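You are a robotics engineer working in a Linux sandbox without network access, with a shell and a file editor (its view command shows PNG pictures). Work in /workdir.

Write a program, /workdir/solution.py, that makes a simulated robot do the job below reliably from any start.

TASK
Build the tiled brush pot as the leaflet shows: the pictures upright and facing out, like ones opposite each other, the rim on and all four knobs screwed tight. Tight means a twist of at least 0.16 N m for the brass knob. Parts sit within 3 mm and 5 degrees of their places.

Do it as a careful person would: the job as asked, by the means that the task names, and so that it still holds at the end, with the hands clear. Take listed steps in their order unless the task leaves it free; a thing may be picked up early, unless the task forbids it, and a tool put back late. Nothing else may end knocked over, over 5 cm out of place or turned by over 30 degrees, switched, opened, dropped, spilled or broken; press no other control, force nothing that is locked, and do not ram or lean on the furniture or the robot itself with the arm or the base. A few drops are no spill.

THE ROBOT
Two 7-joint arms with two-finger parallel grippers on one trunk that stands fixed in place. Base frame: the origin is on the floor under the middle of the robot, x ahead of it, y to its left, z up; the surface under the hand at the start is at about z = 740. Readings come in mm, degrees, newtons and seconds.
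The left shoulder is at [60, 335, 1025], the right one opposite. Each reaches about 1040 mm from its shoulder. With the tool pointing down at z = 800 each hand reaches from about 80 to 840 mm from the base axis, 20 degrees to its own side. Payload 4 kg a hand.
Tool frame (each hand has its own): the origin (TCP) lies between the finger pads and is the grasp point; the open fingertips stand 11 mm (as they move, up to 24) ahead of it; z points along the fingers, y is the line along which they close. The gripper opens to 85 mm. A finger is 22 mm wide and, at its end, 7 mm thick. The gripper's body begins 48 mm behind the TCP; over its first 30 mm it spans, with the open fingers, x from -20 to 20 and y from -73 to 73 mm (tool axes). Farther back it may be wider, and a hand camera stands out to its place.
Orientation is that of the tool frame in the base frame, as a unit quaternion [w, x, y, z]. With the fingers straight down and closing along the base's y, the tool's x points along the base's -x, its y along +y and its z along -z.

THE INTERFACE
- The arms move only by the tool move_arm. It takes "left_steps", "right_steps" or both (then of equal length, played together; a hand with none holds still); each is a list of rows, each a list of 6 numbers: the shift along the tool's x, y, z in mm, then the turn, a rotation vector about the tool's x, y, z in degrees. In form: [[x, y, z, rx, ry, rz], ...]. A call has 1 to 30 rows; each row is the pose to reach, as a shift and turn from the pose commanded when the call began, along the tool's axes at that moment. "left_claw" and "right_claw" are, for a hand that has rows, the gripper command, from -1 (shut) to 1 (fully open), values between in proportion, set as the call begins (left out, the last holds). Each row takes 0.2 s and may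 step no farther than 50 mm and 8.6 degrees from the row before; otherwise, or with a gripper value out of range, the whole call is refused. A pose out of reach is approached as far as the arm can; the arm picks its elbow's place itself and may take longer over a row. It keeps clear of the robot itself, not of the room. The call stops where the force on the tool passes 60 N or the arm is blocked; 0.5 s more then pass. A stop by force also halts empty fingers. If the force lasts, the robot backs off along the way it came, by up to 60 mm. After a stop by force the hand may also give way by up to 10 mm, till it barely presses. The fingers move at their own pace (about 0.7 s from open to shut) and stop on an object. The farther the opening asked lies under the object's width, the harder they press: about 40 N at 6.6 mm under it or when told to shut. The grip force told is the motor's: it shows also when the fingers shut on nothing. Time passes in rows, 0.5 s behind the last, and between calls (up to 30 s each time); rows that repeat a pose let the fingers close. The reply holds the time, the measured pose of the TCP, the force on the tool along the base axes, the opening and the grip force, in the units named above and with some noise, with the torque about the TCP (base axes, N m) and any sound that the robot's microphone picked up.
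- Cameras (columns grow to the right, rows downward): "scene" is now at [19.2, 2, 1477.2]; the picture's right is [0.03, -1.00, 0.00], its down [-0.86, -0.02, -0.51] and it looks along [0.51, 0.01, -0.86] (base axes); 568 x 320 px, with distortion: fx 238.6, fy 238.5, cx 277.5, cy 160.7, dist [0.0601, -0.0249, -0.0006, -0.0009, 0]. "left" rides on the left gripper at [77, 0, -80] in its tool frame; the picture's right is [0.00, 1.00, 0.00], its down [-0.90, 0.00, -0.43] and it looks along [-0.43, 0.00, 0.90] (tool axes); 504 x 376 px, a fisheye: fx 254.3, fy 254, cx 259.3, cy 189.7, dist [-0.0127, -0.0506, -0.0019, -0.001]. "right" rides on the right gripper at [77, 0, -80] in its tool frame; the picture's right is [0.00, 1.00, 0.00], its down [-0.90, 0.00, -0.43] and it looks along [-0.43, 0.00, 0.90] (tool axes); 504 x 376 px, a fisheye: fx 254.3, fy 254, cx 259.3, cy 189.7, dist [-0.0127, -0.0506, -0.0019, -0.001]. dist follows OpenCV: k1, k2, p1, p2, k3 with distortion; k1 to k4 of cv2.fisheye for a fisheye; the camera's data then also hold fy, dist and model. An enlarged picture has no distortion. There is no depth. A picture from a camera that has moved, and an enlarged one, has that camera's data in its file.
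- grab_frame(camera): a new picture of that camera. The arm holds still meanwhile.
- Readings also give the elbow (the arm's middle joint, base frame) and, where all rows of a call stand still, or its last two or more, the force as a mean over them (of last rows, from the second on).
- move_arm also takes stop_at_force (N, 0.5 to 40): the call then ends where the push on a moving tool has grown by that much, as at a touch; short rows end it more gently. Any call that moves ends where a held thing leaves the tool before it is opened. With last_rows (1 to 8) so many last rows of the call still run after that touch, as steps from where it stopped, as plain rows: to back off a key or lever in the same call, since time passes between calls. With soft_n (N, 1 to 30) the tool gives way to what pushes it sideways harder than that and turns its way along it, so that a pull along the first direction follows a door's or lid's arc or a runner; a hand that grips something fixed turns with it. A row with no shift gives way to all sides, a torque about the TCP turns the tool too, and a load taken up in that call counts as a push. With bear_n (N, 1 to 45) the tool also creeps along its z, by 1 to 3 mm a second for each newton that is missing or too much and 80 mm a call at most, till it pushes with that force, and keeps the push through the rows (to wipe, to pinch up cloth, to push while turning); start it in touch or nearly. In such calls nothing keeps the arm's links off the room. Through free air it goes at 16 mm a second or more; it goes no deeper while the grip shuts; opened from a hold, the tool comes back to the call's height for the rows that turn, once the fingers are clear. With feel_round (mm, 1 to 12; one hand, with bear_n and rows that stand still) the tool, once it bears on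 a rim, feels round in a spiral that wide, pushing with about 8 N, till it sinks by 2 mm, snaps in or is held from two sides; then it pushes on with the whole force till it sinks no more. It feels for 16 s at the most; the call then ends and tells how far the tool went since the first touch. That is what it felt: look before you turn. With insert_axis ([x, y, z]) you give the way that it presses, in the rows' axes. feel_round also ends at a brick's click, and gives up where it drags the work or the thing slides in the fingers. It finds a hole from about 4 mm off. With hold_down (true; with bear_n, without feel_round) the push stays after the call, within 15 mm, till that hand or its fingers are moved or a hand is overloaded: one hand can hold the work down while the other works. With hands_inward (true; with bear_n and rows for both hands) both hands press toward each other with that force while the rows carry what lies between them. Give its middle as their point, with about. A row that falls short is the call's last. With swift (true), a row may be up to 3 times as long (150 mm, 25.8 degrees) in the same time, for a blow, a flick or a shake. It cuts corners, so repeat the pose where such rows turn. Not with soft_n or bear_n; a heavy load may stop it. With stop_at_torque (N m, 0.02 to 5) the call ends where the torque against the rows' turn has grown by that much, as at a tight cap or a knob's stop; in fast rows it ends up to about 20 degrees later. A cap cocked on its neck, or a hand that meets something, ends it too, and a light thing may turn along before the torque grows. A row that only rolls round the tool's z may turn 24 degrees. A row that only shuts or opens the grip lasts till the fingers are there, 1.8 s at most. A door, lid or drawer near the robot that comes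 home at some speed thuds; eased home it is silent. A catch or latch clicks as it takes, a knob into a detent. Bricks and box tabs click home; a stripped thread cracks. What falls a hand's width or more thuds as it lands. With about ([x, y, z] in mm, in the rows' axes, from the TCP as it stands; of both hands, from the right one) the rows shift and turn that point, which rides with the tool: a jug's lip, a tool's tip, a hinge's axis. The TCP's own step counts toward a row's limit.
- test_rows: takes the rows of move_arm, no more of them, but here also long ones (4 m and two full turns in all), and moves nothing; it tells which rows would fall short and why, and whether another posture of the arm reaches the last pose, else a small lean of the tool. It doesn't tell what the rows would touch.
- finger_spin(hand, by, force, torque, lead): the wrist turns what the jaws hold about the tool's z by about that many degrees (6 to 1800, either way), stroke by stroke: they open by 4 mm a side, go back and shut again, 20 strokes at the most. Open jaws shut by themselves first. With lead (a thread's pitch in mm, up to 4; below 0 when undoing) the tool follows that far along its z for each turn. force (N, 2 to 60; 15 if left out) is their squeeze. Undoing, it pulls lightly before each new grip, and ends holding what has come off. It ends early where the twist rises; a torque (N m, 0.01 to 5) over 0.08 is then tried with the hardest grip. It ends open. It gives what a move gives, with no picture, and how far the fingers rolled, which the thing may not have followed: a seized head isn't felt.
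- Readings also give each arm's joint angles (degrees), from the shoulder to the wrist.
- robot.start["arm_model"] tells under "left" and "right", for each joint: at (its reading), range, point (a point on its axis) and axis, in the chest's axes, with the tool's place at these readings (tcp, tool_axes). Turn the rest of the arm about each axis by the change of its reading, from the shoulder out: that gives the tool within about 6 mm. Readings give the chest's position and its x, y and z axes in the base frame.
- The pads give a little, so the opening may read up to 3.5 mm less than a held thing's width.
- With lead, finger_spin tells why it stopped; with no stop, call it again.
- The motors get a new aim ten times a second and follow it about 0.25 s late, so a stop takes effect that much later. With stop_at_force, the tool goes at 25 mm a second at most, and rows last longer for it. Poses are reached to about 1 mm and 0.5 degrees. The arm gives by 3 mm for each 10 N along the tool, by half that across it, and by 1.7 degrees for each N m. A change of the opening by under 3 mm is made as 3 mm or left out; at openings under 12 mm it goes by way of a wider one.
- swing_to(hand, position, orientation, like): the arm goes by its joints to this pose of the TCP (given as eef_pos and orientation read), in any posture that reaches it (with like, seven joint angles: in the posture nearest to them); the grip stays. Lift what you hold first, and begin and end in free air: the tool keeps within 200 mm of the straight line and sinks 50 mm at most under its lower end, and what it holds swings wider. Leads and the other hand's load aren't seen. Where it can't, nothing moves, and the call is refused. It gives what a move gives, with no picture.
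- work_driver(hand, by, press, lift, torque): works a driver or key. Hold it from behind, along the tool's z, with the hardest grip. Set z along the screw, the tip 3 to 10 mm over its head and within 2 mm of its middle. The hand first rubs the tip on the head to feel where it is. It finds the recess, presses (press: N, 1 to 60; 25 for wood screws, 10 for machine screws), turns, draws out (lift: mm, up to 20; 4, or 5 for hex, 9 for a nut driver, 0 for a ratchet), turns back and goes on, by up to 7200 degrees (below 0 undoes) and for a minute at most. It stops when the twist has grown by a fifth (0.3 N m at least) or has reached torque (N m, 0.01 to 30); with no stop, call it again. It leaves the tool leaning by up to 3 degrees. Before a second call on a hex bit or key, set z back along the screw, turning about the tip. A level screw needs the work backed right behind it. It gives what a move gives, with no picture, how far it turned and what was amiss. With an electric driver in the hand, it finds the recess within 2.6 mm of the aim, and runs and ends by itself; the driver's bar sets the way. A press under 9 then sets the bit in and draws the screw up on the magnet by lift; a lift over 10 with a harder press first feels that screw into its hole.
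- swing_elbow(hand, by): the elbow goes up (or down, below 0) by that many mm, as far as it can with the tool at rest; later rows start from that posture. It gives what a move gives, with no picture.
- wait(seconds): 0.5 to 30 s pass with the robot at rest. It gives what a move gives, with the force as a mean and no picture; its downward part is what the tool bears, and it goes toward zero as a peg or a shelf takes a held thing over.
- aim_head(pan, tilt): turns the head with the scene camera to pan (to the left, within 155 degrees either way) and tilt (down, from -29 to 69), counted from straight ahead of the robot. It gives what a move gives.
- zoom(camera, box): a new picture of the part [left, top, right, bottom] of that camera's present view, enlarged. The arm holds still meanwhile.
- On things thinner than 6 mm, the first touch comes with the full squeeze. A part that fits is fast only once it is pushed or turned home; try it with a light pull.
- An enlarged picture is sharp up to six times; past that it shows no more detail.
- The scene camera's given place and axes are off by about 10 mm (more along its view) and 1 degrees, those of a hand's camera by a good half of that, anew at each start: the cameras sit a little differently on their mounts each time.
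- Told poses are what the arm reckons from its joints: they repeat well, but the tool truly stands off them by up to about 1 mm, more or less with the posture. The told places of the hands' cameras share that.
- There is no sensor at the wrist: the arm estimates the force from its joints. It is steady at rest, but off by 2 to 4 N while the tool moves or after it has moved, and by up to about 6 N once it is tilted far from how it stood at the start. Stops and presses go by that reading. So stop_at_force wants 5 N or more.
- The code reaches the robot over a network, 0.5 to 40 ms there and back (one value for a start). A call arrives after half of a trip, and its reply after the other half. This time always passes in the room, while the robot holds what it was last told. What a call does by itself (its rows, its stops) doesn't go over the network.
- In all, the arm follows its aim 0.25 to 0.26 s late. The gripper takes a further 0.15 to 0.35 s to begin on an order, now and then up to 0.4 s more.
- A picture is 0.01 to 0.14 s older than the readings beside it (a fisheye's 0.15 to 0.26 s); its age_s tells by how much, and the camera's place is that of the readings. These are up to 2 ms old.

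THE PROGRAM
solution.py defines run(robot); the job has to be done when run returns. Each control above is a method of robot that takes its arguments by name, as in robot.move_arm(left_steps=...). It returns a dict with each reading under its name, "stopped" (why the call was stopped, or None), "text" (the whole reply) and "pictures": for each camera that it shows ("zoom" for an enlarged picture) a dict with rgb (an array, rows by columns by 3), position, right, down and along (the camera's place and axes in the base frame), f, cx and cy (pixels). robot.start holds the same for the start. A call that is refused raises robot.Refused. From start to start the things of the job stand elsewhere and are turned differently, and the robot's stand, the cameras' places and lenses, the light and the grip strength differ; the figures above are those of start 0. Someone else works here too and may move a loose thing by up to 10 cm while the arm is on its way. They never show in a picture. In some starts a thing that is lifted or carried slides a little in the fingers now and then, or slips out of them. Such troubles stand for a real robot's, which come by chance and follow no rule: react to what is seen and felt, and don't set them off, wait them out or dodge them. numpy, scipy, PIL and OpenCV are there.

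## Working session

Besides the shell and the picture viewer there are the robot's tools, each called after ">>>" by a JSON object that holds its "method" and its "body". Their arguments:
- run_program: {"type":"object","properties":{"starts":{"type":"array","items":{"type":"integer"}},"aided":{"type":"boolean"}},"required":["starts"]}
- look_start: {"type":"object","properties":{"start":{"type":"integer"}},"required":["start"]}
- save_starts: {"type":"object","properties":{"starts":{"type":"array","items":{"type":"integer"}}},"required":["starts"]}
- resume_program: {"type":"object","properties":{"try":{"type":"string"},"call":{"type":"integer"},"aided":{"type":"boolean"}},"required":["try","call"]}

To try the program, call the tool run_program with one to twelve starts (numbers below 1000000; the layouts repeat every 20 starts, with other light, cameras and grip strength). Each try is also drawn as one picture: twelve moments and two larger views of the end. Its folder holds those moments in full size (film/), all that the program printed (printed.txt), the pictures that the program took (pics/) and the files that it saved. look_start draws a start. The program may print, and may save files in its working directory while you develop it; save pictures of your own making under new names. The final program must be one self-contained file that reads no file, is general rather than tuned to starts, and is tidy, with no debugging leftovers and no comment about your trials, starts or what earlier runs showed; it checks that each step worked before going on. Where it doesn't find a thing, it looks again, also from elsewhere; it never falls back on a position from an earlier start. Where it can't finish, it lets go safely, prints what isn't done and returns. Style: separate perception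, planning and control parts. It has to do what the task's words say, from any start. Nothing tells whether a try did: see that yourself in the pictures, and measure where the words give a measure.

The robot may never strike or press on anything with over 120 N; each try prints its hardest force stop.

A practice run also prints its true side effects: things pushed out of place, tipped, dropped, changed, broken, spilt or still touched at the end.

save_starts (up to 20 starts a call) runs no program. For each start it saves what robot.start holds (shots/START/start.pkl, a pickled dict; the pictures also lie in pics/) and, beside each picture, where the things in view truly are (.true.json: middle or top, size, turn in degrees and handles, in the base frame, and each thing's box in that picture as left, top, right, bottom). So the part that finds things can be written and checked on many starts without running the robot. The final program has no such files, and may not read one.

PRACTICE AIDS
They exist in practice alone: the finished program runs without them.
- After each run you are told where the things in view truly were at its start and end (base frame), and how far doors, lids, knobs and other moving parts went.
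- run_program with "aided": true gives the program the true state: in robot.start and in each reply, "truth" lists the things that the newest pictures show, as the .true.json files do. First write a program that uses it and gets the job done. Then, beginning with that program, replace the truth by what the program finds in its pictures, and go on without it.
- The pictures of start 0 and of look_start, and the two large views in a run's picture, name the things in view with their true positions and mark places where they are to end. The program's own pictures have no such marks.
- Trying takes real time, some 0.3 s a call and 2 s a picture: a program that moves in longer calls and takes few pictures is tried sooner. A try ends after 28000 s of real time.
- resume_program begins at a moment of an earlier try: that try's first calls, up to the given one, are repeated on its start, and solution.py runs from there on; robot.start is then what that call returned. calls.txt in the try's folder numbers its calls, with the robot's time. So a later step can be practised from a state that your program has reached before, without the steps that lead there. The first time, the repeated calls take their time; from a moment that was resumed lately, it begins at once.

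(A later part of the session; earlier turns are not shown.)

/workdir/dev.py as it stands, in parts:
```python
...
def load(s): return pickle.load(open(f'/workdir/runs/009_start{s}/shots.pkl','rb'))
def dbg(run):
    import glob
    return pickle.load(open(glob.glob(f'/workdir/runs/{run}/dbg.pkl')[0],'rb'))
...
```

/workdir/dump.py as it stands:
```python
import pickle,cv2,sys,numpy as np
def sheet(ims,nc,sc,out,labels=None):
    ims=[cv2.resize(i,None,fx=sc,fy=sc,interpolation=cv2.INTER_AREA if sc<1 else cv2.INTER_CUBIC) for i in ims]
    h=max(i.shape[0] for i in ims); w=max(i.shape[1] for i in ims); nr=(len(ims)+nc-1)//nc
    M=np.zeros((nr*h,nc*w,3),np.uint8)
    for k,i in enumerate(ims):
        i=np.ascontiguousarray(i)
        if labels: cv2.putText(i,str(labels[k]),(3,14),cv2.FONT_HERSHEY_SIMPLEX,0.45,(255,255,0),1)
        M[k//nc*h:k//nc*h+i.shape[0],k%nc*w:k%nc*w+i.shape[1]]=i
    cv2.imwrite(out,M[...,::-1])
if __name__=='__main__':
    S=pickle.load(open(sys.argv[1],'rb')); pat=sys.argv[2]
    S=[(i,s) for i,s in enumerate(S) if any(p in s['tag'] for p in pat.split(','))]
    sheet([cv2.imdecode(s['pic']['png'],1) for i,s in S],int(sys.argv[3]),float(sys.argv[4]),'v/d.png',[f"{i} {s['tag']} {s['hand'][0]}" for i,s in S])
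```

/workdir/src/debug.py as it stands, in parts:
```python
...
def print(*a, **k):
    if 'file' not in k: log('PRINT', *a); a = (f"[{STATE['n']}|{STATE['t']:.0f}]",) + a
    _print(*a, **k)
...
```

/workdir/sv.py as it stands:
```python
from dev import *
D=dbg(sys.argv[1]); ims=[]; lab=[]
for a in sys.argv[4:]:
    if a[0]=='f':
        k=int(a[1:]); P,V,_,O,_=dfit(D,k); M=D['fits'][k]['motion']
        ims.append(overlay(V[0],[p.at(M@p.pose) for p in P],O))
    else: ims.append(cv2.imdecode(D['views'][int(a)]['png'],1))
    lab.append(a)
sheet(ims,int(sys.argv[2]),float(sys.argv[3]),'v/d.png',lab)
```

```bash
cd /workdir && sed -n '640,673p;815,836p;972,993p;1137,1158p' runs/023_start0/log.txt | grep -v "fit#" | cut -c1-250; for a in 837 994 1159; do sed -n "$a,$((a+22))p" runs/023_start0/log.txt | grep -v "match_near" | cut -c1-220; done; cat runs/023_start0/printed.txt | tail
```

```text
[361|606]    ! finger_spin ['fingers rolled: 120.0', 'strokes: 2']
[362|614]       finger l 0 {'by': 120, 'torque': 0.2, 'lead': 1.0} [411.1  77.7 897. ] F [-1.9  1.7  0.3] w 32.9 g 0.0 j [ -6  48 -73 100  49  70 173] Mz 0.11  | knob [ -0.1  -0.7 -18. ] z869 y-30 t0 base[170.0]
[362|614]    ! finger_spin ['fingers rolled: 120.0', 'strokes: 2']
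[363|626]       finger l 0 {'by': 15, 'torque': 0.2, 'lead': 1.0} [411.4  77.7 897. ] F [-1.4  1.9 -1.4] w 32.9 g 0.0 j [ -2  41 -62 100  41  63 134] Mz 0.24  | knob [ -0.4   0.3 -18. ] z869 y-45 t0 base[170.0]
[363|626]    ! finger_spin ['fingers rolled: 15.0', 'strokes: 1']
[364|631]       finger l 0 {'by': 15, 'torque': 0.2, 'lead': 1.0} [411.4  77.7 897. ] F [-0.6  0.5 -0.1] w 31.8 g 0.0 j [ -4  43 -65 100  43  65 147] Mz 0.15  | knob [ -0.4   0.3 -18. ] z869 y-60 t0 base[170.0]
[364|631]    ! finger_spin ['fingers rolled: 15.0', 'strokes: 1']
[365|637]       finger l 0 {'by': 15, 'torque': 0.2, 'lead': 1.0} [411.3  77.6 897. ] F [-0.8  2.2  0. ] w 31.8 g 0.0 j [ -5  46 -69 100  46  67 160] Mz -0.1  | knob [ -0.3   0.4 -18. ] z869 y-75 t0 base[170.0]
[365|637]    ! finger_spin ['fingers rolled: 15.0', 'strokes: 1']
[366|648]       finger l 0 {'by': 15, 'torque': 0.2, 'lead': 1.0} [411.3  77.8 897.4] F [-1.1  1.  -0.1] w 31.4 g 0.0 j [ -1  40 -59 100  38  62 126] Mz 0.28  | knob [ -0.3   0.2 -18.4] z869 y-89 t0 base[170.0]
[366|648]    ! finger_spin ['fingers rolled: 15.0', 'strokes: 1']
[367|654]       finger l 0 {'by': 15, 'torque': 0.2, 'lead': 1.0} [411.3  77.7 897.4] F [-3.4  0.5 -0.5] w 31.4 g 0.0 j [ -2  42 -63 100  41  64 139] Mz 0.11  | knob [ -0.3   0.3 -18.4] z869 y-104 t0 base[170.0]
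[367|654]    ! finger_spin ['fingers rolled: 15.0', 'strokes: 1']
[368|659]       finger l 0 {'by': 15, 'torque': 0.2, 'lead': 1.0} [411.3  77.7 897.5] F [-1.   1.4 -0.2] w 31.4 g 0.0 j [ -4  44 -66 100  44  66 151] Mz 0.09  | knob [ -0.3   0.3 -18.5] z869 y-119 t0 base[170.0]
[368|659]    ! finger_spin ['fingers rolled: 15.0', 'strokes: 1']
[369|665]       finger l 0 {'by': 15, 'torque': 0.2, 'lead': 1.0} [411.2  77.7 897.5] F [-1.7  1.1  0. ] w 31.4 g 0.0 j [ -5  46 -70 100  47  68 164] Mz -0.04  | knob [ -0.2   0.3 -18.5] z869 y-134 t0 base[170.0]
[369|665]    ! finger_spin ['fingers rolled: 15.0', 'strokes: 1']
[370|676]       finger l 0 {'by': 15, 'torque': 0.2, 'lead': 1.0} [411.2  77.8 897.5] F [-2.1  1.  -1.3] w 31.4 g 0.0 j [ -2  40 -60 100  39  62 131] Mz 0.14  | knob [ -0.2   0.2 -18.5] z869 y-149 t0 base[170.0]
[370|676]    ! finger_spin ['fingers rolled: 15.0', 'strokes: 1']
[371|682]       finger l 0 {'by': 15, 'torque': 0.2, 'lead': 1.0} [411.2  77.8 897.5] F [-1.3  0.5 -1.1] w 32.6 g 0.0 j [ -3  42 -64 100  42  64 144] Mz 0.02  | knob [ -0.2   0.2 -18.5] z869 y-164 t0 base[170.0]
[371|682]    ! finger_spin ['fingers rolled: 15.0', 'strokes: 1']
[372|687]       finger l 0 {'by': 15, 'torque': 0.2, 'lead': 1.0} [411.2  77.8 897.5] F [-1.7 -0.2 -1. ] w 32.6 g 0.0 j [ -4  44 -67 100  45  66 156] Mz 0.14  | knob [ -0.2   0.2 -19.5] z869 y-179 t0 base[170.0]
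[372|687]    ! finger_spin ['fingers rolled: 15.0', 'strokes: 1']
[373|692]       finger l 0 {'by': 15, 'torque': 0.2, 'lead': 1.0} [411.2  77.8 897.5] F [-2.7  0.8 -0.3] w 32.6 g 0.0 j [ -5  47 -71 100  47  68 169] Mz 0.01  | knob [ -0.2   0.2 -19.5] z869 y166 t0 base[170.0]
[373|692]    ! finger_spin ['fingers rolled: 15.0', 'strokes: 1']
[374|711]       finger l 0 {'by': 15, 'torque': 0.2, 'lead': 1.0} [411.5  77.9 897.7] F [-2.4 -0.5 -0.2] w 32.6 g 0.0 j [ -1  40 -59 100  39  62 131] Mz 0.0 STOP | knob [ -0.5   0.1 -19.7] z869 y146 t0 base[170.0]
[374|711]    ! finger_spin ['fingers rolled: 2.0', 'strokes: 2', 'stopped: the twist at the wrist rose to the torque asked for']
[375|722]       finger l 0 {'by': 15, 'torque': 0.2, 'lead': 1.0} [411.6  78.1 897.9] F [-1.1  1.1 -1.9] w 32.9 g 0.0 j [ -1  40 -59 100  39  62 131] Mz 0.16 STOP | knob [  0.4  -0.1 -19.9] z869 y139 t0 base[169.0]
[375|722]    ! finger_spin ['fingers rolled: 0.0', 'strokes: 2', 'stopped: the twist at the wrist rose to the torque asked for']
[376|723]       move_a l 1 {'left_claw': -0.10588235294117643} [411.6  78.1 897.8] F [-1.1  1.2 -1.8] w 38.1 g 0.0 j [ -1  40 -59 100  39  62 131] Mz 0.16  | knob [  0.4  -0.1 -19.8] z869 y139 t0 base[169.0]
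[377|724]       move_a l 4 {} [411.6  78.2 953. ] F [-1.6  0.8 -1. ] w 38.1 g 0.0 j [ -3  36 -63  95  34  69 135] Mz -0.16  
[377|724] < screw 
[377|724] < do_step 
[377|724] > do_step ('twist', None, [2])
[462|974]    ! finger_spin ['fingers rolled: 15.0', 'strokes: 1']
[463|979]       finger l 0 {'by': 15, 'torque': 0.2, 'lead': 1.0} [391.7  -9.4 896.6] F [-1.3  1.3  0.9] w 31.8 g 0.0 j [ 12  44 -57  92  39  65 134] Mz 0.21  | knob [  0.3  -0.6 -17.6] z869 y41 t0 base[162.0]
[463|979]    ! finger_spin ['fingers rolled: 15.0', 'strokes: 1']
[464|984]       finger l 0 {'by': 15, 'torque': 0.2, 'lead': 1.0} [391.8  -9.3 896.6] F [-2.3  1.2  0. ] w 31.8 g 0.0 j [ 11  45 -60  92  42  67 147] Mz 0.02  | knob [  0.2  -0.7 -17.6] z869 y26 t0 base[162.0]
[464|984]    ! finger_spin ['fingers rolled: 15.0', 'strokes: 1']
[465|990]       finger l 0 {'by': 15, 'torque': 0.2, 'lead': 1.0} [392.   -9.2 896.6] F [-1.5  0.3 -1.1] w 31.8 g 0.0 j [  9  47 -64  92  45  69 160] Mz 0.01  | knob [  0.   -0.8 -17.6] z869 y11 t0 base[162.0]
[465|990]    ! finger_spin ['fingers rolled: 15.0', 'strokes: 1']
[466|1001]       finger l 0 {'by': 15, 'torque': 0.2, 'lead': 1.0} [391.8  -9.6 896.6] F [-0.7  0.5 -0.2] w 32.6 g 0.0 j [ 13  42 -54  92  37  64 126] Mz 0.19  | knob [  0.2  -0.4 -18.6] z869 y-4 t0 base[162.0]
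[466|1001]    ! finger_spin ['fingers rolled: 15.0', 'strokes: 1']
[467|1006]       finger l 0 {'by': 15, 'torque': 0.2, 'lead': 1.0} [391.9  -9.6 896.7] F [-1.7  0.2 -1.3] w 31.4 g 0.0 j [ 12  44 -57  92  40  66 139] Mz -0.01  | knob [  0.1  -0.4 -18.7] z869 y-19 t0 base[162.0]
[467|1006]    ! finger_spin ['fingers rolled: 15.0', 'strokes: 1']
[468|1011]       finger l 0 {'by': 15, 'torque': 0.2, 'lead': 1.0} [391.9  -9.5 896.7] F [-1.3  0.4  0.4] w 31.4 g 0.0 j [ 11  46 -61  92  43  68 152] Mz 0.16  | knob [  0.1  -0.5 -18.7] z869 y-33 t0 base[162.0]
[468|1011]    ! finger_spin ['fingers rolled: 15.0', 'strokes: 1']
[469|1023]       finger l 0 {'by': 15, 'torque': 0.2, 'lead': 1.0} [391.9  -9.3 896.7] F [-1.8  0.8 -0.6] w 31.4 g 0.0 j [ 10  47 -63  92  45  69 161] Mz 0.17 STOP | knob [  0.1  -0.7 -18.7] z869 y-43 t0 base[162.0]
[469|1023]    ! finger_spin ['fingers rolled: 1.0', 'strokes: 2', 'stopped: the twist at the wrist rose to the torque asked for']
[470|1041]       finger l 0 {'by': 15, 'torque': 0.2, 'lead': 1.0} [391.8  -9.3 896.9] F [-1.6  1.7 -0.5] w 31.4 g 0.0 j [ 14  42 -53  92  37  64 125] Mz 0.05 STOP | knob [  0.2  -0.7 -18.9] z869 y-45 t0 base[162.0]
[470|1041]    ! finger_spin ['fingers rolled: 2.0', 'strokes: 2', 'stopped: the twist at the wrist rose to the torque asked for']
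[471|1042]       move_a l 1 {'left_claw': -0.10588235294117643} [391.8  -9.3 896.9] F [-1.5  1.5 -0.4] w 38.5 g 0.0 j [ 14  42 -53  92  37  64 125] Mz 0.05  | knob [  0.2  -0.7 -18.9] z869 y-45 t0 base[162.0]
[472|1044]       move_a l 4 {} [391.9  -9.8 952.4] F [-1.8  0.2  0.8] w 38.5 g 0.0 j [ 13  38 -56  87  33  71 128] Mz -0.05  
[472|1044] < screw 
[472|1044] < do_step 
[472|1044] > do_step ('twist', None, [3])
[551|1271]    ! finger_spin ['fingers rolled: 15.0', 'strokes: 1']
[552|1276]       finger l 0 {'by': 15, 'torque': 0.2, 'lead': 1.0} [475.  -40.  895.8] F [-2.7  1.6 -0.5] w 32.9 g 0.0 j [ 17  50 -49  74  37  71 147] Mz -0.07  | knob [  1.    0.  -16.8] z869 y103 t0 base[160.0]
[552|1276]    ! finger_spin ['fingers rolled: 15.0', 'strokes: 1']
[553|1282]       finger l 0 {'by': 15, 'torque': 0.2, 'lead': 1.0} [475.1 -39.9 895.9] F [-1.5  2.1  0.1] w 32.9 g 0.0 j [ 16  51 -52  74  40  73 161] Mz 0.18  | knob [  0.9  -0.1 -16.9] z869 y88 t0 base[160.0]
[553|1282]    ! finger_spin ['fingers rolled: 15.0', 'strokes: 1']
[554|1293]       finger l 0 {'by': 15, 'torque': 0.2, 'lead': 1.0} [474.6 -40.2 895.9] F [-1.6  1.1 -0.3] w 33.3 g 0.0 j [ 20  47 -42  74  31  69 120] Mz -0.02  | knob [  1.4   0.2 -16.9] z869 y73 t0 base[160.0]
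[554|1293]    ! finger_spin ['fingers rolled: 15.0', 'strokes: 1']
[555|1298]       finger l 0 {'by': 15, 'torque': 0.2, 'lead': 1.0} [474.9 -41.  895.8] F [-1.1  2.1 -0.1] w 32.6 g 0.0 j [ 19  49 -45  74  34  70 133] Mz 0.13  | knob [  1.1   1.  -17.8] z869 y58 t0 base[160.0]
[555|1298]    ! finger_spin ['fingers rolled: 15.0', 'strokes: 1']
[556|1304]       finger l 0 {'by': 15, 'torque': 0.2, 'lead': 1.0} [475.4 -40.  896.1] F [-1.8  1.2 -1.3] w 32.6 g 0.0 j [ 17  50 -49  74  37  71 147] Mz 0.0  | knob [  0.6   0.  -18.1] z869 y43 t0 base[160.0]
[556|1304]    ! finger_spin ['fingers rolled: 15.0', 'strokes: 1']
[557|1309]       finger l 0 {'by': 15, 'torque': 0.2, 'lead': 1.0} [475.5 -40.  896. ] F [-1.7  0.8  0. ] w 32.6 g 0.0 j [ 16  51 -52  74  40  73 160] Mz 0.06  | knob [  0.5   0.  -18. ] z869 y27 t0 base[160.0]
[557|1309]    ! finger_spin ['fingers rolled: 15.0', 'strokes: 1']
[558|1327]       finger l 0 {'by': 15, 'torque': 0.2, 'lead': 1.0} [474.6 -40.4 896. ] F [-1.8  0.6 -0.9] w 32.6 g 0.0 j [ 20  47 -41  74  30  69 116] Mz 0.02 STOP | knob [  1.4   0.4 -18. ] z869 y22 t0 base[160.0]
[558|1327]    ! finger_spin ['fingers rolled: 2.0', 'strokes: 2', 'stopped: the twist at the wrist rose to the torque asked for']
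[559|1338]       finger l 0 {'by': 15, 'torque': 0.2, 'lead': 1.0} [474.7 -40.4 896. ] F [-1.5  1.8 -1. ] w 31.4 g 0.0 j [ 20  47 -41  74  30  69 117] Mz 0.17 STOP | knob [  1.3   0.4 -18. ] z869 y22 t0 base[160.0]
[559|1338]    ! finger_spin ['fingers rolled: 1.0', 'strokes: 2', 'stopped: the twist at the wrist rose to the torque asked for']
[560|1340]       move_a l 1 {'left_claw': -0.10588235294117643} [474.7 -40.4 896. ] F [-1.4  1.9 -0.9] w 38.5 g 0.0 j [ 20  47 -41  74  30  69 117] Mz 0.17  | knob [  1.3   0.4 -18. ] z869 y22 t0 base[160.0]
[561|1341]       move_a l 4 {} [474.9 -40.2 951.7] F [-1.8  2.  -1.2] w 38.5 g 0.0 j [ 20  44 -42  69  28  76 119] Mz -0.13  
[561|1341] < screw 
[561|1341] < do_step 
[561|1341] > do_step ('twist', None, [0])
[648|1558]    ! finger_spin ['fingers rolled: 15.0', 'strokes: 1']
[649|1570]       finger l 0 {'by': 15, 'torque': 0.2, 'lead': 1.0} [507.4  45.4 896.1] F [-2.2  0.6  0.8] w 31.4 g 0.0 j [  8  45 -45  81  34  67 124] Mz 0.22  | knob [  0.6  -0.4 -17.1] z869 y43 t0 base[159.0]
[649|1570]    ! finger_spin ['fingers rolled: 15.0', 'strokes: 1']
[650|1575]       finger l 0 {'by': 15, 'torque': 0.2, 'lead': 1.0} [507.4  45.6 896.1] F [-2.1  0.4  0.7] w 32.9 g 0.0 j [  6  46 -49  81  36  68 137] Mz 0.18  | knob [  0.6  -0.6 -17.1] z869 y28 t0 base[159.0]
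[650|1575]    ! finger_spin ['fingers rolled: 15.0', 'strokes: 1']
[651|1580]       finger l 0 {'by': 15, 'torque': 0.2, 'lead': 1.0} [507.5  45.7 896.1] F [-2.1  1.   0.6] w 32.9 g 0.0 j [  5  47 -52  81  39  69 150] Mz 0.17  | knob [  0.5  -0.7 -17.1] z869 y13 t0 base[159.0]
[651|1580]    ! finger_spin ['fingers rolled: 15.0', 'strokes: 1']
[652|1586]       finger l 0 {'by': 15, 'torque': 0.2, 'lead': 1.0} [507.6  45.8 896.1] F [-1.9  1.1  0. ] w 32.9 g 0.0 j [  4  49 -55  81  42  70 163] Mz 0.1  | knob [  0.4  -0.8 -18.1] z869 y-2 t0 base[159.0]
[652|1586]    ! finger_spin ['fingers rolled: 15.0', 'strokes: 1']
[653|1598]       finger l 0 {'by': 15, 'torque': 0.2, 'lead': 1.0} [508.   45.7 896.6] F [-1.7 -0.5 -0.5] w 32.9 g 0.0 j [  8  45 -45  81  33  66 124] Mz 0.09  | knob [  0.   -0.7 -18.6] z869 y-18 t0 base[159.0]
[653|1598]    ! finger_spin ['fingers rolled: 15.0', 'strokes: 1']
[654|1603]       finger l 0 {'by': 15, 'torque': 0.2, 'lead': 1.0} [508.   45.7 896.7] F [-2.1  1.4  1.6] w 31.8 g 0.0 j [  6  46 -48  81  36  68 136] Mz 0.07  | knob [  0.   -0.7 -18.7] z869 y-33 t0 base[159.0]
[654|1603]    ! finger_spin ['fingers rolled: 15.0', 'strokes: 1']
[655|1615]       finger l 0 {'by': 15, 'torque': 0.2, 'lead': 1.0} [507.8  45.5 896.6] F [-1.9  1.4 -0.6] w 31.4 g 0.0 j [  5  47 -51  81  38  68 147] Mz 0.14 STOP | knob [  0.2  -0.5 -18.6] z869 y-49 t0 base[159.0]
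[655|1615]    ! finger_spin ['fingers rolled: 2.0', 'strokes: 2', 'stopped: the twist at the wrist rose to the torque asked for']
[656|1626]       finger l 0 {'by': 15, 'torque': 0.2, 'lead': 1.0} [507.8  45.5 896.7] F [-1.6  2.4 -0.6] w 31.4 g 0.0 j [  5  47 -51  81  38  69 147] Mz 0.05 STOP | knob [  0.2  -0.5 -18.7] z869 y-52 t0 base[159.0]
[656|1626]    ! finger_spin ['fingers rolled: 0.0', 'strokes: 2', 'stopped: the twist at the wrist rose to the torque asked for']
[657|1627]       move_a l 1 {'left_claw': -0.10588235294117643} [507.9  45.5 896.8] F [-2.1  1.1 -0.7] w 38.5 g 0.0 j [  5  47 -51  81  38  68 147] Mz 0.04  | knob [  0.1  -0.5 -18.8] z869 y-52 t0 base[159.0]
[658|1628]       move_a l 4 {} [507.8  46.  951.9] F [-1.9  1.  -0.4] w 38.5 g 0.0 j [  5  44 -53  76  35  76 150] Mz -0.15  
[658|1628] < screw 
[658|1628] < do_step 
[658|1628] > do_step ('twist', None, [1])
[472|1044] > screw (3, Screwing(turned=2182.765469672866, run_down=True, snug=True, tight=False))
[473|1048]       move_a l 20 {} [392.7  -9.  950.6] F [-2.   2.   0.8] w 38.5 g 0.0 j [ 32  29 -19  88  10  65   6] Mz 0.28  
[474|1053]       move_a l 21 {} [392.6  -9.3 950.9] F [-1.7 -0.6  0.1] w 38.5 g 0.0 j [  53   27   12   89   -5   64 -112] Mz 0.17  
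[475|1053]   fit#287 follow_pot basex1 v89x1 s0.45 n81 d[0.1 0.6 0.1] r[ 0.  -0.  -0.1] vs truth [0.2 0.2 0.3] yaw -90.2
[476|1053]   fit#289 reach_knob/screw knobx1 v90x1 s0.40 n120 d[-0.   0.1  0. ] r[ 0.3  0.1 -2.1] vs truth [0.5 0.5 0.1] yaw 81.3
[476|1053]   fit#290 reach_knob/screw knobx1 v90x1 s0.47 n126 d[-0.   0.  -0.1] r[ 0.3 -0.3  1.9] vs truth [ 0.5  0.4 -0. ] yaw 75.3
[476|1053]   fit#291 reach_knob/screw knobx1 v90x1 s0.36 n123 d[-0.  -0.3 -0.6] r[ 0.  -0.7  3.1] vs truth [ 0.5  0.2 -0.5] yaw 96.5
[477|1055]       move_a l 4 {} [393.3  -9.2 910.3] F [-1.2  0.5  0.5] w 38.5 g 0.0 j [  55   30   15   93   -9   57 -127] Mz 0.17  | knob [ -1.3  -0.8 -32.3] z869 y-45 t0 base[162.0]
[478|1056]       move_a l 3 {} [392.6  -9.6 895.5] F [-1.4  0.9  0.9] w 38.5 g 0.0 j [  55   31   15   94  -10   55 -126] Mz 0.19  | knob [ -0.6  -0.4 -17.5] z869 y-45 t0 base[162.0]
[478|1056]    homed [-0.1 -0.4 -0.1] ang [-0.3 -0.  -0.2]
[479|1057]       move_a l 1 {'left_claw': -1.0} [392.  -10.4 895.9] F [-2.7  0.9  1.6] w 21.8 g 40.0 j [  55   31   15   94   -9   55 -127] Mz 0.18  | knob [  0.    0.4 -17.9] z869 y-45 t0 base[162.0]
[480|1061]       move_a l 15 {'bear_n': 12.0} [391.7 -10.9 894.8] F [-5.8  0.9 10.6] w 21.5 g 40.0 j [  53   31   12   94   -7   55 -116] Mz 0.21  | knob [  0.3   0.9 -16.8] z869 y-45 t0 base[162.0]
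[481|1062]       move_a l 1 {} [391.7 -10.9 894.8] F [-4.6  0.1  5.6] w 21.5 g 40.0 j [  53   31   12   94   -7   55 -116] Mz 0.23  | knob [  0.3   0.9 -16.8] z869 y-45 t0 base[162.0]
[482|1063]       move_a l 1 {'left_claw': -0.10588235294117643} [391.7 -10.9 894.8] F [-0.8  0.9 -0.6] w 38.5 g 0.0 j [  53   31   12   94   -7   55 -116] Mz 0.15  | knob [  0.3   0.9 -16.8] z869 y-45 t0 base[162.0]
[483|1064]       move_a l 4 {} [392.   -9.7 947.2] F [-1.8  1.1 -1.1] w 38.5 g 0.0 j [  54   27   13   89   -6   63 -117] Mz -0.01  | knob [  0.   -0.3 -69.2] z869 y-45 t0 base[162.0]
[483|1064] < screw 
[483|1064] < do_step 
[483|1064] > do_step ('knob', None, [0, 1])
[483|1064] > pick ('left', 'knob', array([ 333.3, -306.1,  739.7]), 0, 'tilt', 15)
[484|1069]       move_a l 16 {} [ 332.7 -305.7  947. ] F [ 0.3  2.1 -1.8] w 38.5 g 0.0 j [ 67  49  -8  50  17  69 -46] Mz -0.15  
[561|1341] > screw (0, Screwing(turned=2163.665972347412, run_down=True, snug=True, tight=False))
[562|1345]       move_a l 20 {} [475.5 -40.4 950.1] F [-2.6  0.9 -1. ] w 38.5 g 0.0 j [37 38 -7 70  5 72 -9] Mz 0.13  
[563|1350]       move_a l 21 {} [475.1 -40.4 951.3] F [-1.2  0.9 -0.3] w 38.5 g 0.0 j [  54   38   24   71  -15   73 -130] Mz 0.08  
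[564|1350]   fit#324 follow_pot basex1 v99x1 s0.33 n49 d[0.  0.6 0.1] r[-0.   0.   0.1] vs truth [0.1 0.9 0.3] yaw -90.3
[565|1350]   fit#326 reach_knob/screw knobx1 v100x1 s0.47 n122 d[-0.   0.1  0.1] r[ 0.3  0.  -0.5] vs truth [0.2 0.2 0.8] yaw 15.6
[565|1350]   fit#327 reach_knob/screw knobx1 v100x1 s0.43 n125 d[-0.1  0.1  0.1] r[0.4 0.6 3.7] vs truth [0.1 0.2 0.8] yaw 9.8
[565|1350]   fit#328 reach_knob/screw knobx1 v100x1 s0.43 n121 d[0.  0.  0.1] r[ 0.1 -0.2 -6.2] vs truth [0.2 0.1 0.8] yaw 19.9
[566|1352]       move_a l 4 {} [476.2 -38.9 909.4] F [-1.5  1.2  1.5] w 38.5 g 0.0 j [  53   41   23   74  -16   67 -127] Mz 0.23  | knob [ -0.2  -1.1 -31.4] z869 y22 t0 base[160.0]
[567|1353]       move_a l 3 {} [476.4 -40.3 896. ] F [-2.8  0.8  1.4] w 38.5 g 0.0 j [  53   41   23   75  -16   66 -127] Mz 0.29  | knob [ -0.4   0.3 -18. ] z869 y22 t0 base[160.0]
[568|1354]       move_a l 1 {} [475.4 -40.1 895.3] F [-3.3  0.5  1.4] w 38.5 g 0.0 j [  54   41   23   76  -16   65 -127] Mz 0.14  | knob [  0.6   0.1 -17.3] z869 y22 t0 base[160.0]
[569|1354]       move_a l 1 {} [477.3 -38.7 896.1] F [-2.2  0.9  0.4] w 38.5 g 0.0 j [  53   41   23   75  -16   65 -127] Mz 0.1  | knob [ -1.3  -1.3 -18.1] z869 y22 t0 base[160.0]
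[570|1355]       move_a l 1 {} [475.9 -40.7 894.8] F [-1.8  1.5  0.9] w 38.5 g 0.0 j [  54   41   23   76  -16   65 -126] Mz -0.04  | knob [  0.1   0.7 -16.8] z869 y22 t0 base[160.0]
[570|1355]    homed [-0.2 -0.9 -0.6] ang [ 0.  -0.3 -0.3]
[571|1357]       move_a l 1 {'left_claw': -1.0} [475.8 -40.8 894.9] F [-1.5  1.2  0.7] w 21.1 g 40.0 j [  54   41   23   76  -16   65 -126] Mz -0.03  | knob [  0.2   0.8 -16.9] z869 y22 t0 base[160.0]
[572|1360]       move_a l 15 {'bear_n': 12.0} [475.7 -41.3 894. ] F [-4.4  2.1 12.6] w 20.4 g 40.0 j [  52   41   19   76  -14   64 -116] Mz 0.32  | knob [  0.3   1.3 -16. ] z869 y18 t0 base[160.0]
[573|1361]       move_a l 1 {} [475.7 -41.3 894. ] F [-2.4  0.6  5.6] w 20.4 g 39.0 j [  52   41   19   76  -14   64 -115] Mz 0.25  | knob [  0.3   1.3 -16. ] z869 y18 t0 base[160.0]
[574|1362]       move_a l 1 {'left_claw': -0.10588235294117643} [475.7 -41.4 894.1] F [-1.5  0.6  0.1] w 38.5 g 0.0 j [  52   41   19   76  -14   64 -115] Mz 0.15  | knob [  0.3   1.4 -16.1] z869 y18 t0 base[160.0]
[575|1364]       move_a l 4 {} [475.3 -40.8 945.2] F [-2.3  1.5 -1.1] w 38.5 g 0.0 j [  52   38   20   72  -13   71 -116] Mz -0.2  | knob [  0.7   0.8 -67.2] z869 y18 t0 base[160.0]
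[575|1364] < screw 
[575|1364] < do_step 
[658|1628] > screw (1, Screwing(turned=2164.5120088827025, run_down=True, snug=True, tight=False))
[659|1633]       move_a l 22 {} [508.   44.7 951.7] F [-1.6  1.  -0.7] w 38.5 g 0.0 j [ 24  35 -14  75   9  70  11] Mz 0.17  
[660|1638]       move_a l 23 {} [508.6  46.1 950.5] F [-2.1  0.3 -0.1] w 38.5 g 0.0 j [  44   35   22   77  -13   70 -120] Mz 0.08  
[661|1638]   fit#361 follow_pot basex1 v109x1 s0.16 n102 d[ 0.1  0.3 -0.5] r[-0.  0.  0.] vs truth [-0.   1.   0.2] yaw -90.3
[662|1638]   fit#363 reach_knob/screw knobx1 v110x1 s0.34 n121 d[-0.   0.1  0.2] r[ 0.3  0.1 -0.2] vs truth [0.4 0.8 0.9] yaw 58.3
[662|1638]   fit#364 reach_knob/screw knobx1 v110x1 s0.42 n124 d[ 0.   0.1 -0.1] r[ 0.6 -0.3 -0.9] vs truth [0.5 0.7 0.6] yaw 47.6
[662|1638]   fit#365 reach_knob/screw knobx1 v110x1 s0.41 n124 d[ 0.   0.  -0.1] r[0.5 0.5 2.1] vs truth [0.4 0.7 0.6] yaw 70.6
[663|1640]       move_a l 3 {} [508.5  44.9 909.9] F [-3.2  1.2  1.3] w 38.5 g 0.0 j [  42   37   18   80  -12   64 -108] Mz 0.16  | knob [ -0.5   0.1 -31.9] z869 y-52 t0 base[159.0]
[664|1641]       move_a l 3 {} [508.2  45.4 895.7] F [-2.   1.6  1.4] w 38.5 g 0.0 j [  42   37   18   82  -12   61 -108] Mz 0.11  | knob [ -0.2  -0.4 -17.7] z869 y-52 t0 base[159.0]
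[664|1641]    homed [-0.4  0.1  0.1] ang [-0.  -0.2  0.1]
[665|1642]       move_a l 1 {'left_claw': -1.0} [508.3  45.4 895.9] F [-1.1  1.4  1.7] w 21.8 g 40.0 j [  42   37   18   82  -12   61 -108] Mz 0.16  | knob [ -0.3  -0.4 -17.9] z869 y-52 t0 base[159.0]
[666|1646]       move_a l 15 {'bear_n': 12.0} [508.1  44.6 895. ] F [-5.6  2.8 10.9] w 21.5 g 40.0 j [ 41  37  14  82 -10  60 -97] Mz 0.42  | knob [ -0.1   0.4 -17. ] z869 y-52 t0 base[159.0]
[667|1647]       move_a l 1 {} [508.1  44.6 895. ] F [-4.1  1.6  5. ] w 21.5 g 40.0 j [ 41  37  14  82 -10  60 -97] Mz 0.42  | knob [ -0.1   0.4 -17. ] z869 y-52 t0 base[159.0]
[668|1648]       move_a l 1 {'left_claw': -0.10588235294117643} [508.1  45.6 892.8] F [-3.9  2.4 -0.1] w 38.5 g 0.0 j [ 41  37  14  82 -10  60 -97] Mz 0.31  | knob [ -0.1  -0.6 -14.8] z869 y-52 t0 base[159.0]
[669|1649]       move_a l 4 {} [508.6  45.8 948.2] F [-2.2  1.6 -0.9] w 38.5 g 0.0 j [ 41  34  15  77  -9  68 -98] Mz 0.01  
[669|1649] < screw 
[669|1649] < do_step 
[670|1651]       move_a l 5 {} [ 509.1   45.6 1084.2] F [-2.6  2.2 -0.2] w 38.5 g 0.0 j [ 40  30  16  58  -8  91 -99] Mz -0.06  
[671|1656]       move_a l 26 {} [ 421.2  540.4 1084.5] F [-2.6  0.7  0.9] w 38.5 g 0.0 j [-27  14   3  82  -1  83 141] Mz 0.02  
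end t 1656.3 calls 671 pictures 111 cpu 38
```

```bash
cd /workdir && ls runs/023_start0 runs/023_start0/* | head -60; cat shots/0/*.true.json | head -120
```

```text
runs/023_start0/calls.txt
runs/023_start0/dbg.pkl
runs/023_start0/film.png
runs/023_start0/log.txt
runs/023_start0/printed.txt
runs/023_start0/solution.py

runs/023_start0:
calls.txt
dbg.pkl
film
film.png
log.txt
pics
printed.txt
solution.py

runs/023_start0/film:
00_0s.png
01_53s.png
02_95s.png
03_162s.png
04_259s.png
05_359s.png
06_557s.png
07_750s.png
08_930s.png
09_1158s.png
10_1363s.png
11_1656s.png

runs/023_start0/pics:
000_left.json
000_left.png
000_right.json
000_right.png
000_scene.json
000_scene.png
006_zoom.json
006_zoom.png
008_zoom.json
008_zoom.png
010_zoom.json
010_zoom.png
013_zoom.json
013_zoom.png
017_zoom.json
017_zoom.png
019_zoom.json
019_zoom.png
021_zoom.json
021_zoom.png
024_zoom.json
024_zoom.png
028_zoom.json
028_zoom.png
030_zoom.json
030_zoom.png
033_zoom.json
033_zoom.pngcat: 'shots/0/*.true.json': No such file or directory
```

```bash
cd /workdir && python sv.py 023_start0 3 1.2 80 81 90 100 110 82 && python - <<'E'
from dev import *
import re
# opening against tool yaw - truth yaw
D=dbg('023_start0')
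print(len(D['views']))
E
grep -h "finger\|'left_claw': -1.0\|'right_claw': -1.0" runs/023_start0/log.txt | grep -v finger | cut -c1-200 | head -24
```

```text
111
[64|107]       move_a l 1 {'left_claw': -1.0} [574.6 181.8 846.5] F [0.  2.  0.8] w 24.1 g 40.0 j [ 32  43  28  84 -23  57  -3] Mz 0.22  | post [ -0.6   0.2 -41.5] z752 y-174 t0 base[167.0]
[90|143]       move_a l 1 {'left_claw': -1.0} [512.  174.6 846.8] F [-1.9  0.9  0.3] w 24.1 g 40.0 j [ 38  38  30  96 -23  52  -4] Mz 0.03  | post [  0.    0.4 -41.8] z752 y-84 t0 base[167.0]
[115|179]       move_a l 1 {'left_claw': -1.0} [450.9 168.1 847.6] F [-0.6 -0.9  0.2] w 24.1 g 40.0 j [ 43  32  30 108 -22  45  -6] Mz 0.0  | post [  0.1  -0.1 -42.6] z752 y6 t0 base[167.0]
[138|211]       move_a l 1 {'left_claw': -1.0} [388.6 161.9 846.3] F [-2.5  0.7  1. ] w 24.1 g 40.0 j [ 39  25  16 117 -10  38  67] Mz 0.11  | post [  0.4   0.1 -41.3] z752 y-84 t0 base[168.0]
[163|251]       move_a r 1 {'right_claw': -1.0} [ 430.6 -213.9  845. ] F [ 0.6 -1.1 -0.5] w 6.7 g 40.0 j [ 17  27   1 114   0  38  73] Mz 0.45  | tile [  0.4  -1.1 -43. ] z752 y-90 t0 base[168.0]
[190|290]       move_a r 1 {'right_claw': -1.0} [ 553.7 -214.9  844.9] F [ 1.8 -1.5 -0.1] w 6.7 g 40.0 j [ 32  41  32  91 -26  54 -81] Mz 0.06  | tile [  0.3  -0.1 -42.9] z752 y-90 t1 base[168.0]
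[219|329]       move_a r 1 {'right_claw': -1.0} [ 615.2 -215.3  844.9] F [ 1.5 -2.5 -0.7] w 6.7 g 40.0 j [ 29  48  34  77 -27  62 -82] Mz 0.25  | tile [ -0.2   0.3 -42.9] z752 y-90 t0 base[169.0]
[246|368]       move_a r 1 {'right_claw': -1.0} [ 492.3 -213.8  846.2] F [ 0.6 -2.3 -0.4] w 6.7 g 40.0 j [ 11  32  -4 102   2  44  72] Mz 0.03  | tile [ -0.3  -1.2 -44.2] z752 y-90 t0 base[170.0]
[276|413]       move_a l 1 {'left_claw': -1.0} [557.  342.3 765.9] F [-0.4  1.   0.5] w 24.8 g 40.0 j [-11  47 -16  95  19  40  68] Mz 0.37  | rim [-47.   -6.3 -19.9] z740 y-173 t0 base[171.0]
[302|457]       move_a r 1 {'right_claw': -1.0} [ 481.3 -301.4  767.4] F [ 1.1 -1.5  2.9] w 21.1 g 40.0 j [ 17  40  20 111 -25  32 -69] Mz 0.31  | knob [ -0.3   0.4 -17.4] z740 y107 t1 base[171.0]
[326|493]       move_a l 1 {'left_claw': -1.0} [414.8  81.4 902. ] F [-2.2  1.9  0.2] w 21.1 g 40.0 j [  25   26  -12  101    7   52 -125] Mz 0.19  | knob [  0.2  -0.4 -18. ] z875 y158 t0 base[171.0]
[330|506]       move_a l 1 {'left_claw': -1.0} [415.5  80.8 901.6] F [ 1.3 -0.1 -1.1] w 20.7 g 40.0 j [  26   26  -12  101    7   52 -125] Mz 0.0  | knob [  0.5   2.2 -17.6] z874 y-114 t0 base[170.0]
[335|522]       move_a l 1 {'left_claw': -1.0} [413.1  81.6 901.6] F [-5.4  1.8 -0.3] w 20.7 g 39.0 j [  25   26  -13  101    7   52 -125] Mz -0.09  | knob [ -0.1  -0.6 -18.6] z873 y-27 t0 base[171.0]
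[340|536]       move_a l 1 {'left_claw': -1.0} [415.2  79.2 898.8] F [-3.   1.8  0.1] w 20.7 g 40.0 j [  28   26   -9  101    5   52 -124] Mz 0.11  | knob [  0.8   3.8 -16.8] z873 y62 t0 base[170.0]
[344|551]       move_a l 1 {'left_claw': -1.0} [412.8  81.  898.2] F [-4.2  1.9  0.3] w 20.7 g 40.0 j [  27   26  -10  101    5   52 -124] Mz 0.02  | knob [  0.2   0.  -17.2] z872 y151 t0 base[171.0]
[348|566]       move_a l 1 {'left_claw': -1.0} [416.4  78.3 899.4] F [-1.5  1.1 -0.7] w 20.7 g 40.0 j [  27   27  -10  101    6   52 -124] Mz 0.07  | knob [  0.6   5.7 -18.4] z871 y-119 t0 base[169.0]
[386|740]       move_a l 1 {'left_claw': -1.0} [411.8  78.6 896.3] F [-3.5  0.6  0.6] w 21.8 g 40.0 j [  42   26   10  102   -6   51 -126] Mz 0.15  | knob [  0.2  -0.6 -18.3] z869 y139 t0 base[169.0]
[398|769]       move_a r 1 {'right_claw': -1.0} [ 493.  -431.4  766.5] F [-0.7 -2.2  1.3] w 21.1 g 40.0 j [ -8  41   7 106  -8  32 -36] Mz 0.39  | knob [  0.    0.4 -16.5] z740 y-74 t0 base[169.0]
[422|804]       move_a l 1 {'left_claw': -1.0} [394.3  -9.2 901.8] F [-1.4  1.  -0.5] w 21.1 g 39.0 j [  55   31   15   93   -9   57 -111] Mz 0.17  | knob [ -0.3  -0.8 -17.8] z875 y-31 t0 base[169.0]
[426|817]       move_a l 1 {'left_claw': -1.0} [394.1  -9.3 901.3] F [-2.8  1.7  0. ] w 20.7 g 40.0 j [  56   31   17   93  -10   56 -111] Mz 0.07  | knob [ -0.1  -1.7 -17.3] z874 y57 t0 base[169.0]
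[430|832]       move_a l 1 {'left_claw': -1.0} [394.3  -8.3 899.7] F [-4.6  2.1  1.3] w 20.7 g 40.0 j [  56   31   16   93  -10   56 -111] Mz 0.1  | knob [ -0.3  -1.7 -16.7] z873 y145 t0 base[168.0]
[434|846]       move_a l 1 {'left_claw': -1.0} [397.1  -7.4 900.8] F [ 0.5  0.9 -0.2] w 20.4 g 40.0 j [  56   31   17   93  -10   56 -111] Mz 0.04  | knob [ -1.1  -5.6 -18.8] z873 y-127 t0 base[169.0]
[438|862]       move_a l 1 {'left_claw': -1.0} [396.4  -8.1 897.5] F [-3.9  2.2 -0.6] w 20.4 g 40.0 j [  56   31   18   93  -11   56 -110] Mz 0.04  | knob [ -0.4  -3.9 -16.5] z872 y-38 t0 base[167.0]
[442|875]       move_a l 1 {'left_claw': -1.0} [396.1  -9.3 899.3] F [ 0.5 -0.2  0.2] w 21.8 g 40.0 j [  57   31   18   93  -11   56 -110] Mz 0.05  | knob [ -1.1  -3.7 -18.3] z871 y76 t0 base[166.0]
```

View /workdir/v/d.png

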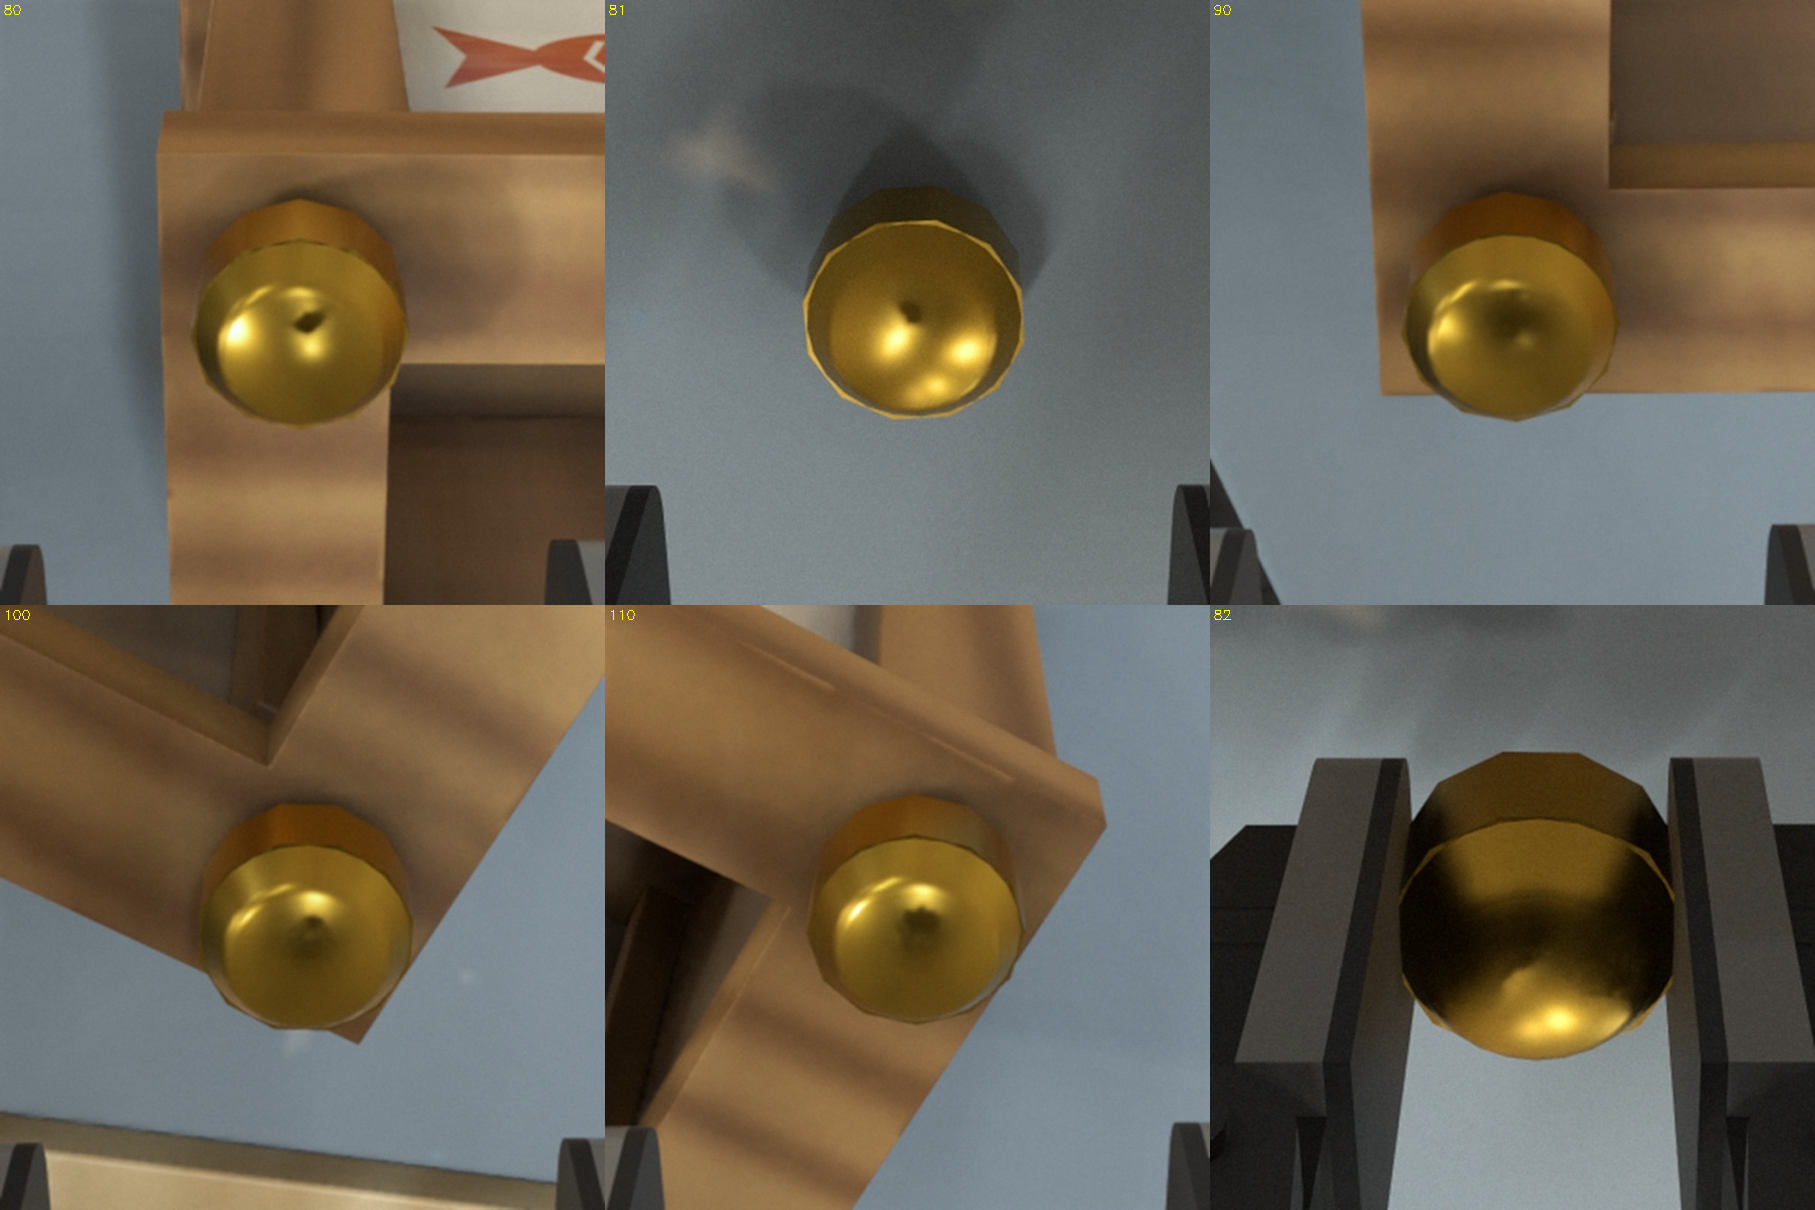

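```bash
cd /workdir && for d in runs/016_*; do echo -n "$d: "; grep -h "claw': -1.0" $d/log.txt | grep "| knob" | sed -E 's/.* w ([0-9.]+) g ([0-9.]+).*/\1\/\2/' | sort | uniq -c | awk '{printf "%s x%s  ", $2,$1}'; echo; done; grep -h "sound\|crack\|heard" runs/01[6-9]*/log.txt runs/02*/log.txt | sed -E 's/^\[[0-9|]+\] +//' | cut -c1-150 | sort | uniq -c | sort -rn | head
```

```text
runs/016_start20: 
runs/016_start21: 
runs/016_start22: 
runs/016_start23: 
runs/016_start24: 
runs/016_start25: [299|453] x1  [319|484] x1  [323|498] x1  [327|511] x1  [331|524] x1  [335|538] x1  [339|551] x1  [360|673] x1  [390|709] x1  [394|723] x1  [398|736] x1  [402|750] x1  [406|763] x1  [410|776] x1  [451|929] x1  [473|961] x1  [477|976] x1  [481|989] x1  [485|1004] x1  [489|1018] x1  [493|1031] x1  [514|1156] x1  [534|1180] x1  [538|1194] x1  [542|1207] x1  [546|1220] x1  [550|1234] x1  [554|1247] x1  
runs/016_start32: [318|524] x1  [336|550] x1  [340|563] x1  [344|577] x1  [348|590] x1  [352|604] x1  [356|619] x1  [407|834] x1  
runs/016_start33: 
runs/016_start34: [329|533] x1  [346|556] x1  [350|569] x1  [354|585] x1  [358|599] x1  [362|614] x1  [366|626] x1  [388|766] x1  [408|793] x1  [412|806] x1  [416|819] x1  [420|833] x1  [424|848] x1  [428|861] x1  [448|986] x1  [468|1018] x1  [472|1031] x1  [476|1046] x1  [480|1062] x1  [484|1076] x1  [488|1088] x1  
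runs/016_start35: [313|491] x1  [332|514] x1  [336|528] x1  [340|541] x1  [344|554] x1  [348|569] x1  [352|582] x1  [374|704] x1  [396|732] x1  [400|745] x1  [404|759] x1  [408|774] x1  [412|787] x1  [416|801] x1  [435|905] x1  [455|931] x1  [459|944] x1  [463|957] x1  [467|972] x1  [471|985] x1  [475|999] x1  
runs/016_start36: [321|518] x1  [341|543] x1  [345|557] x1  [349|570] x1  [354|586] x1  [358|599] x1  [362|615] x1  [381|740] x1  [399|764] x1  [403|777] x1  [407|790] x1  [411|808] x1  [415|821] x1  [419|837] x1  [472|1034] x1  [491|1060] x1  [495|1073] x1  [499|1086] x1  [503|1099] x1  [507|1112] x1  [511|1128] x1  [533|1263] x1  [551|1289] x1  [555|1302] x1  [559|1316] x1  [563|1331] x1  
runs/016_start37: [315|488] x1  [332|513] x1  [337|528] x1  [341|542] x1  [345|555] x1  [349|569] x1  [353|582] x1  [372|710] x1  [392|733] x1  [397|748] x1  [401|761] x1  [437|923] x1  [441|938] x1  [445|953] x1  [449|966] x1  [463|1009] x1  [486|1037] x1  [490|1051] x1  [494|1065] x1  [498|1079] x1  [503|1093] x1  [507|1108] x1  [526|1217] x1  [546|1243] x1  [550|1257] x1  [555|1272] x1  [559|1286] x1  [563|1302] x1  [567|1317] x1  
      1 ! move_arm ['heard: thud']
      1 ! move_arm ['heard: thud', 'stopped in row 5 (left hand): the held thing left the tool; the commanded pose is now the measured one']
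      1 ! move_arm ['heard: thud', 'stopped in row 1 (left hand): the held thing left the tool; the commanded pose is now the measured one']
```

```bash
cd /workdir && for d in runs/016_*; do echo -n "$d: "; grep -h "claw': -1.0" $d/log.txt | sed -E 's/.* w ([0-9.]+) .*/\1/' | sort -n | uniq -c | awk '{printf "%s x%s  ", $2,$1}'; echo; done; grep -h "claw': -1.0" runs/016_start37/log.txt | head -3 | cut -c1-200; grep -h "grip_force" -r shots/*/ -l | head -2; python - <<'E'
import pickle
print(list(pickle.load(open('/workdir/shots/3/start.pkl','rb')).keys()))
E
```

```text
runs/016_start20: 6.7 x4  24.1 x4  24.9 x1  
runs/016_start21: 0.0 x1  6.7 x6  24.0 x4  
runs/016_start22: 6.8 x3  7.2 x1  24.0 x4  24.8 x1  
runs/016_start23: 24.1 x4  
runs/016_start24: 23.9 x2  
runs/016_start25: 6.7 x4  20.4 x3  20.7 x9  21.3 x2  21.6 x3  22.1 x11  24.1 x4  24.9 x1  
runs/016_start32: 6.8 x4  20.7 x5  21.1 x1  22.1 x2  24.1 x4  24.8 x1  
runs/016_start33: 6.7 x3  7.2 x1  24.0 x4  
runs/016_start34: 6.8 x4  20.8 x17  21.1 x3  22.0 x1  23.9 x4  25.1 x1  
runs/016_start35: 6.8 x4  20.9 x11  21.3 x4  22.0 x6  23.9 x4  24.7 x1  
runs/016_start36: 0.0 x1  6.8 x3  7.1 x1  20.8 x8  21.1 x5  22.0 x13  23.9 x4  25.1 x1  
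runs/016_start37: 6.8 x4  20.8 x11  21.3 x4  21.6 x1  21.9 x13  24.0 x4  24.8 x1  
[66|108]       move_a r 1 {'right_claw': -1.0} [466.1 117.6 845.9] F [-0.5 -0.1  1.5] w 24.0 j [ 29  56 -41  65  36  70 102] Mz -0.07  | post [ -0.1   0.4 -40.9] z752 y-98 t1 base[-66.0]
[91|148]       move_a r 1 {'right_claw': -1.0} [527.2 107.4 846.2] F [-0.4  1.7  0.6] w 24.0 j [ 28  61 -40  53  36  75 110] Mz 0.04  | post [ -0.2   0.6 -41.2] z752 y-8 t1 base[-66.0]
[115|183]       move_a r 1 {'right_claw': -1.0} [588.4  98.9 845.4] F [-0.4  0.2  1.6] w 24.0 j [ 43  54  -1  59  14  58 -59] Mz 0.04  | post [  0.6   0.1 -40.4] z752 y-98 t1 base[-66.0]
shots/0/start.pkl
shots/1/start.pkl
['stopped', 'text', 't', 'left_eef_pos', 'left_orientation', 'left_force', 'left_moment', 'left_grip_width', 'left_grip_force', 'left_joint angles', 'left_elbow', 'right_eef_pos', 'right_orientation', 'right_force', 'right_moment', 'right_grip_width', 'right_grip_force', 'right_joint angles', 'right_elbow', 'chest position', 'chest axes', 'head pan, tilt', 'pictures', 'arm_model']
```

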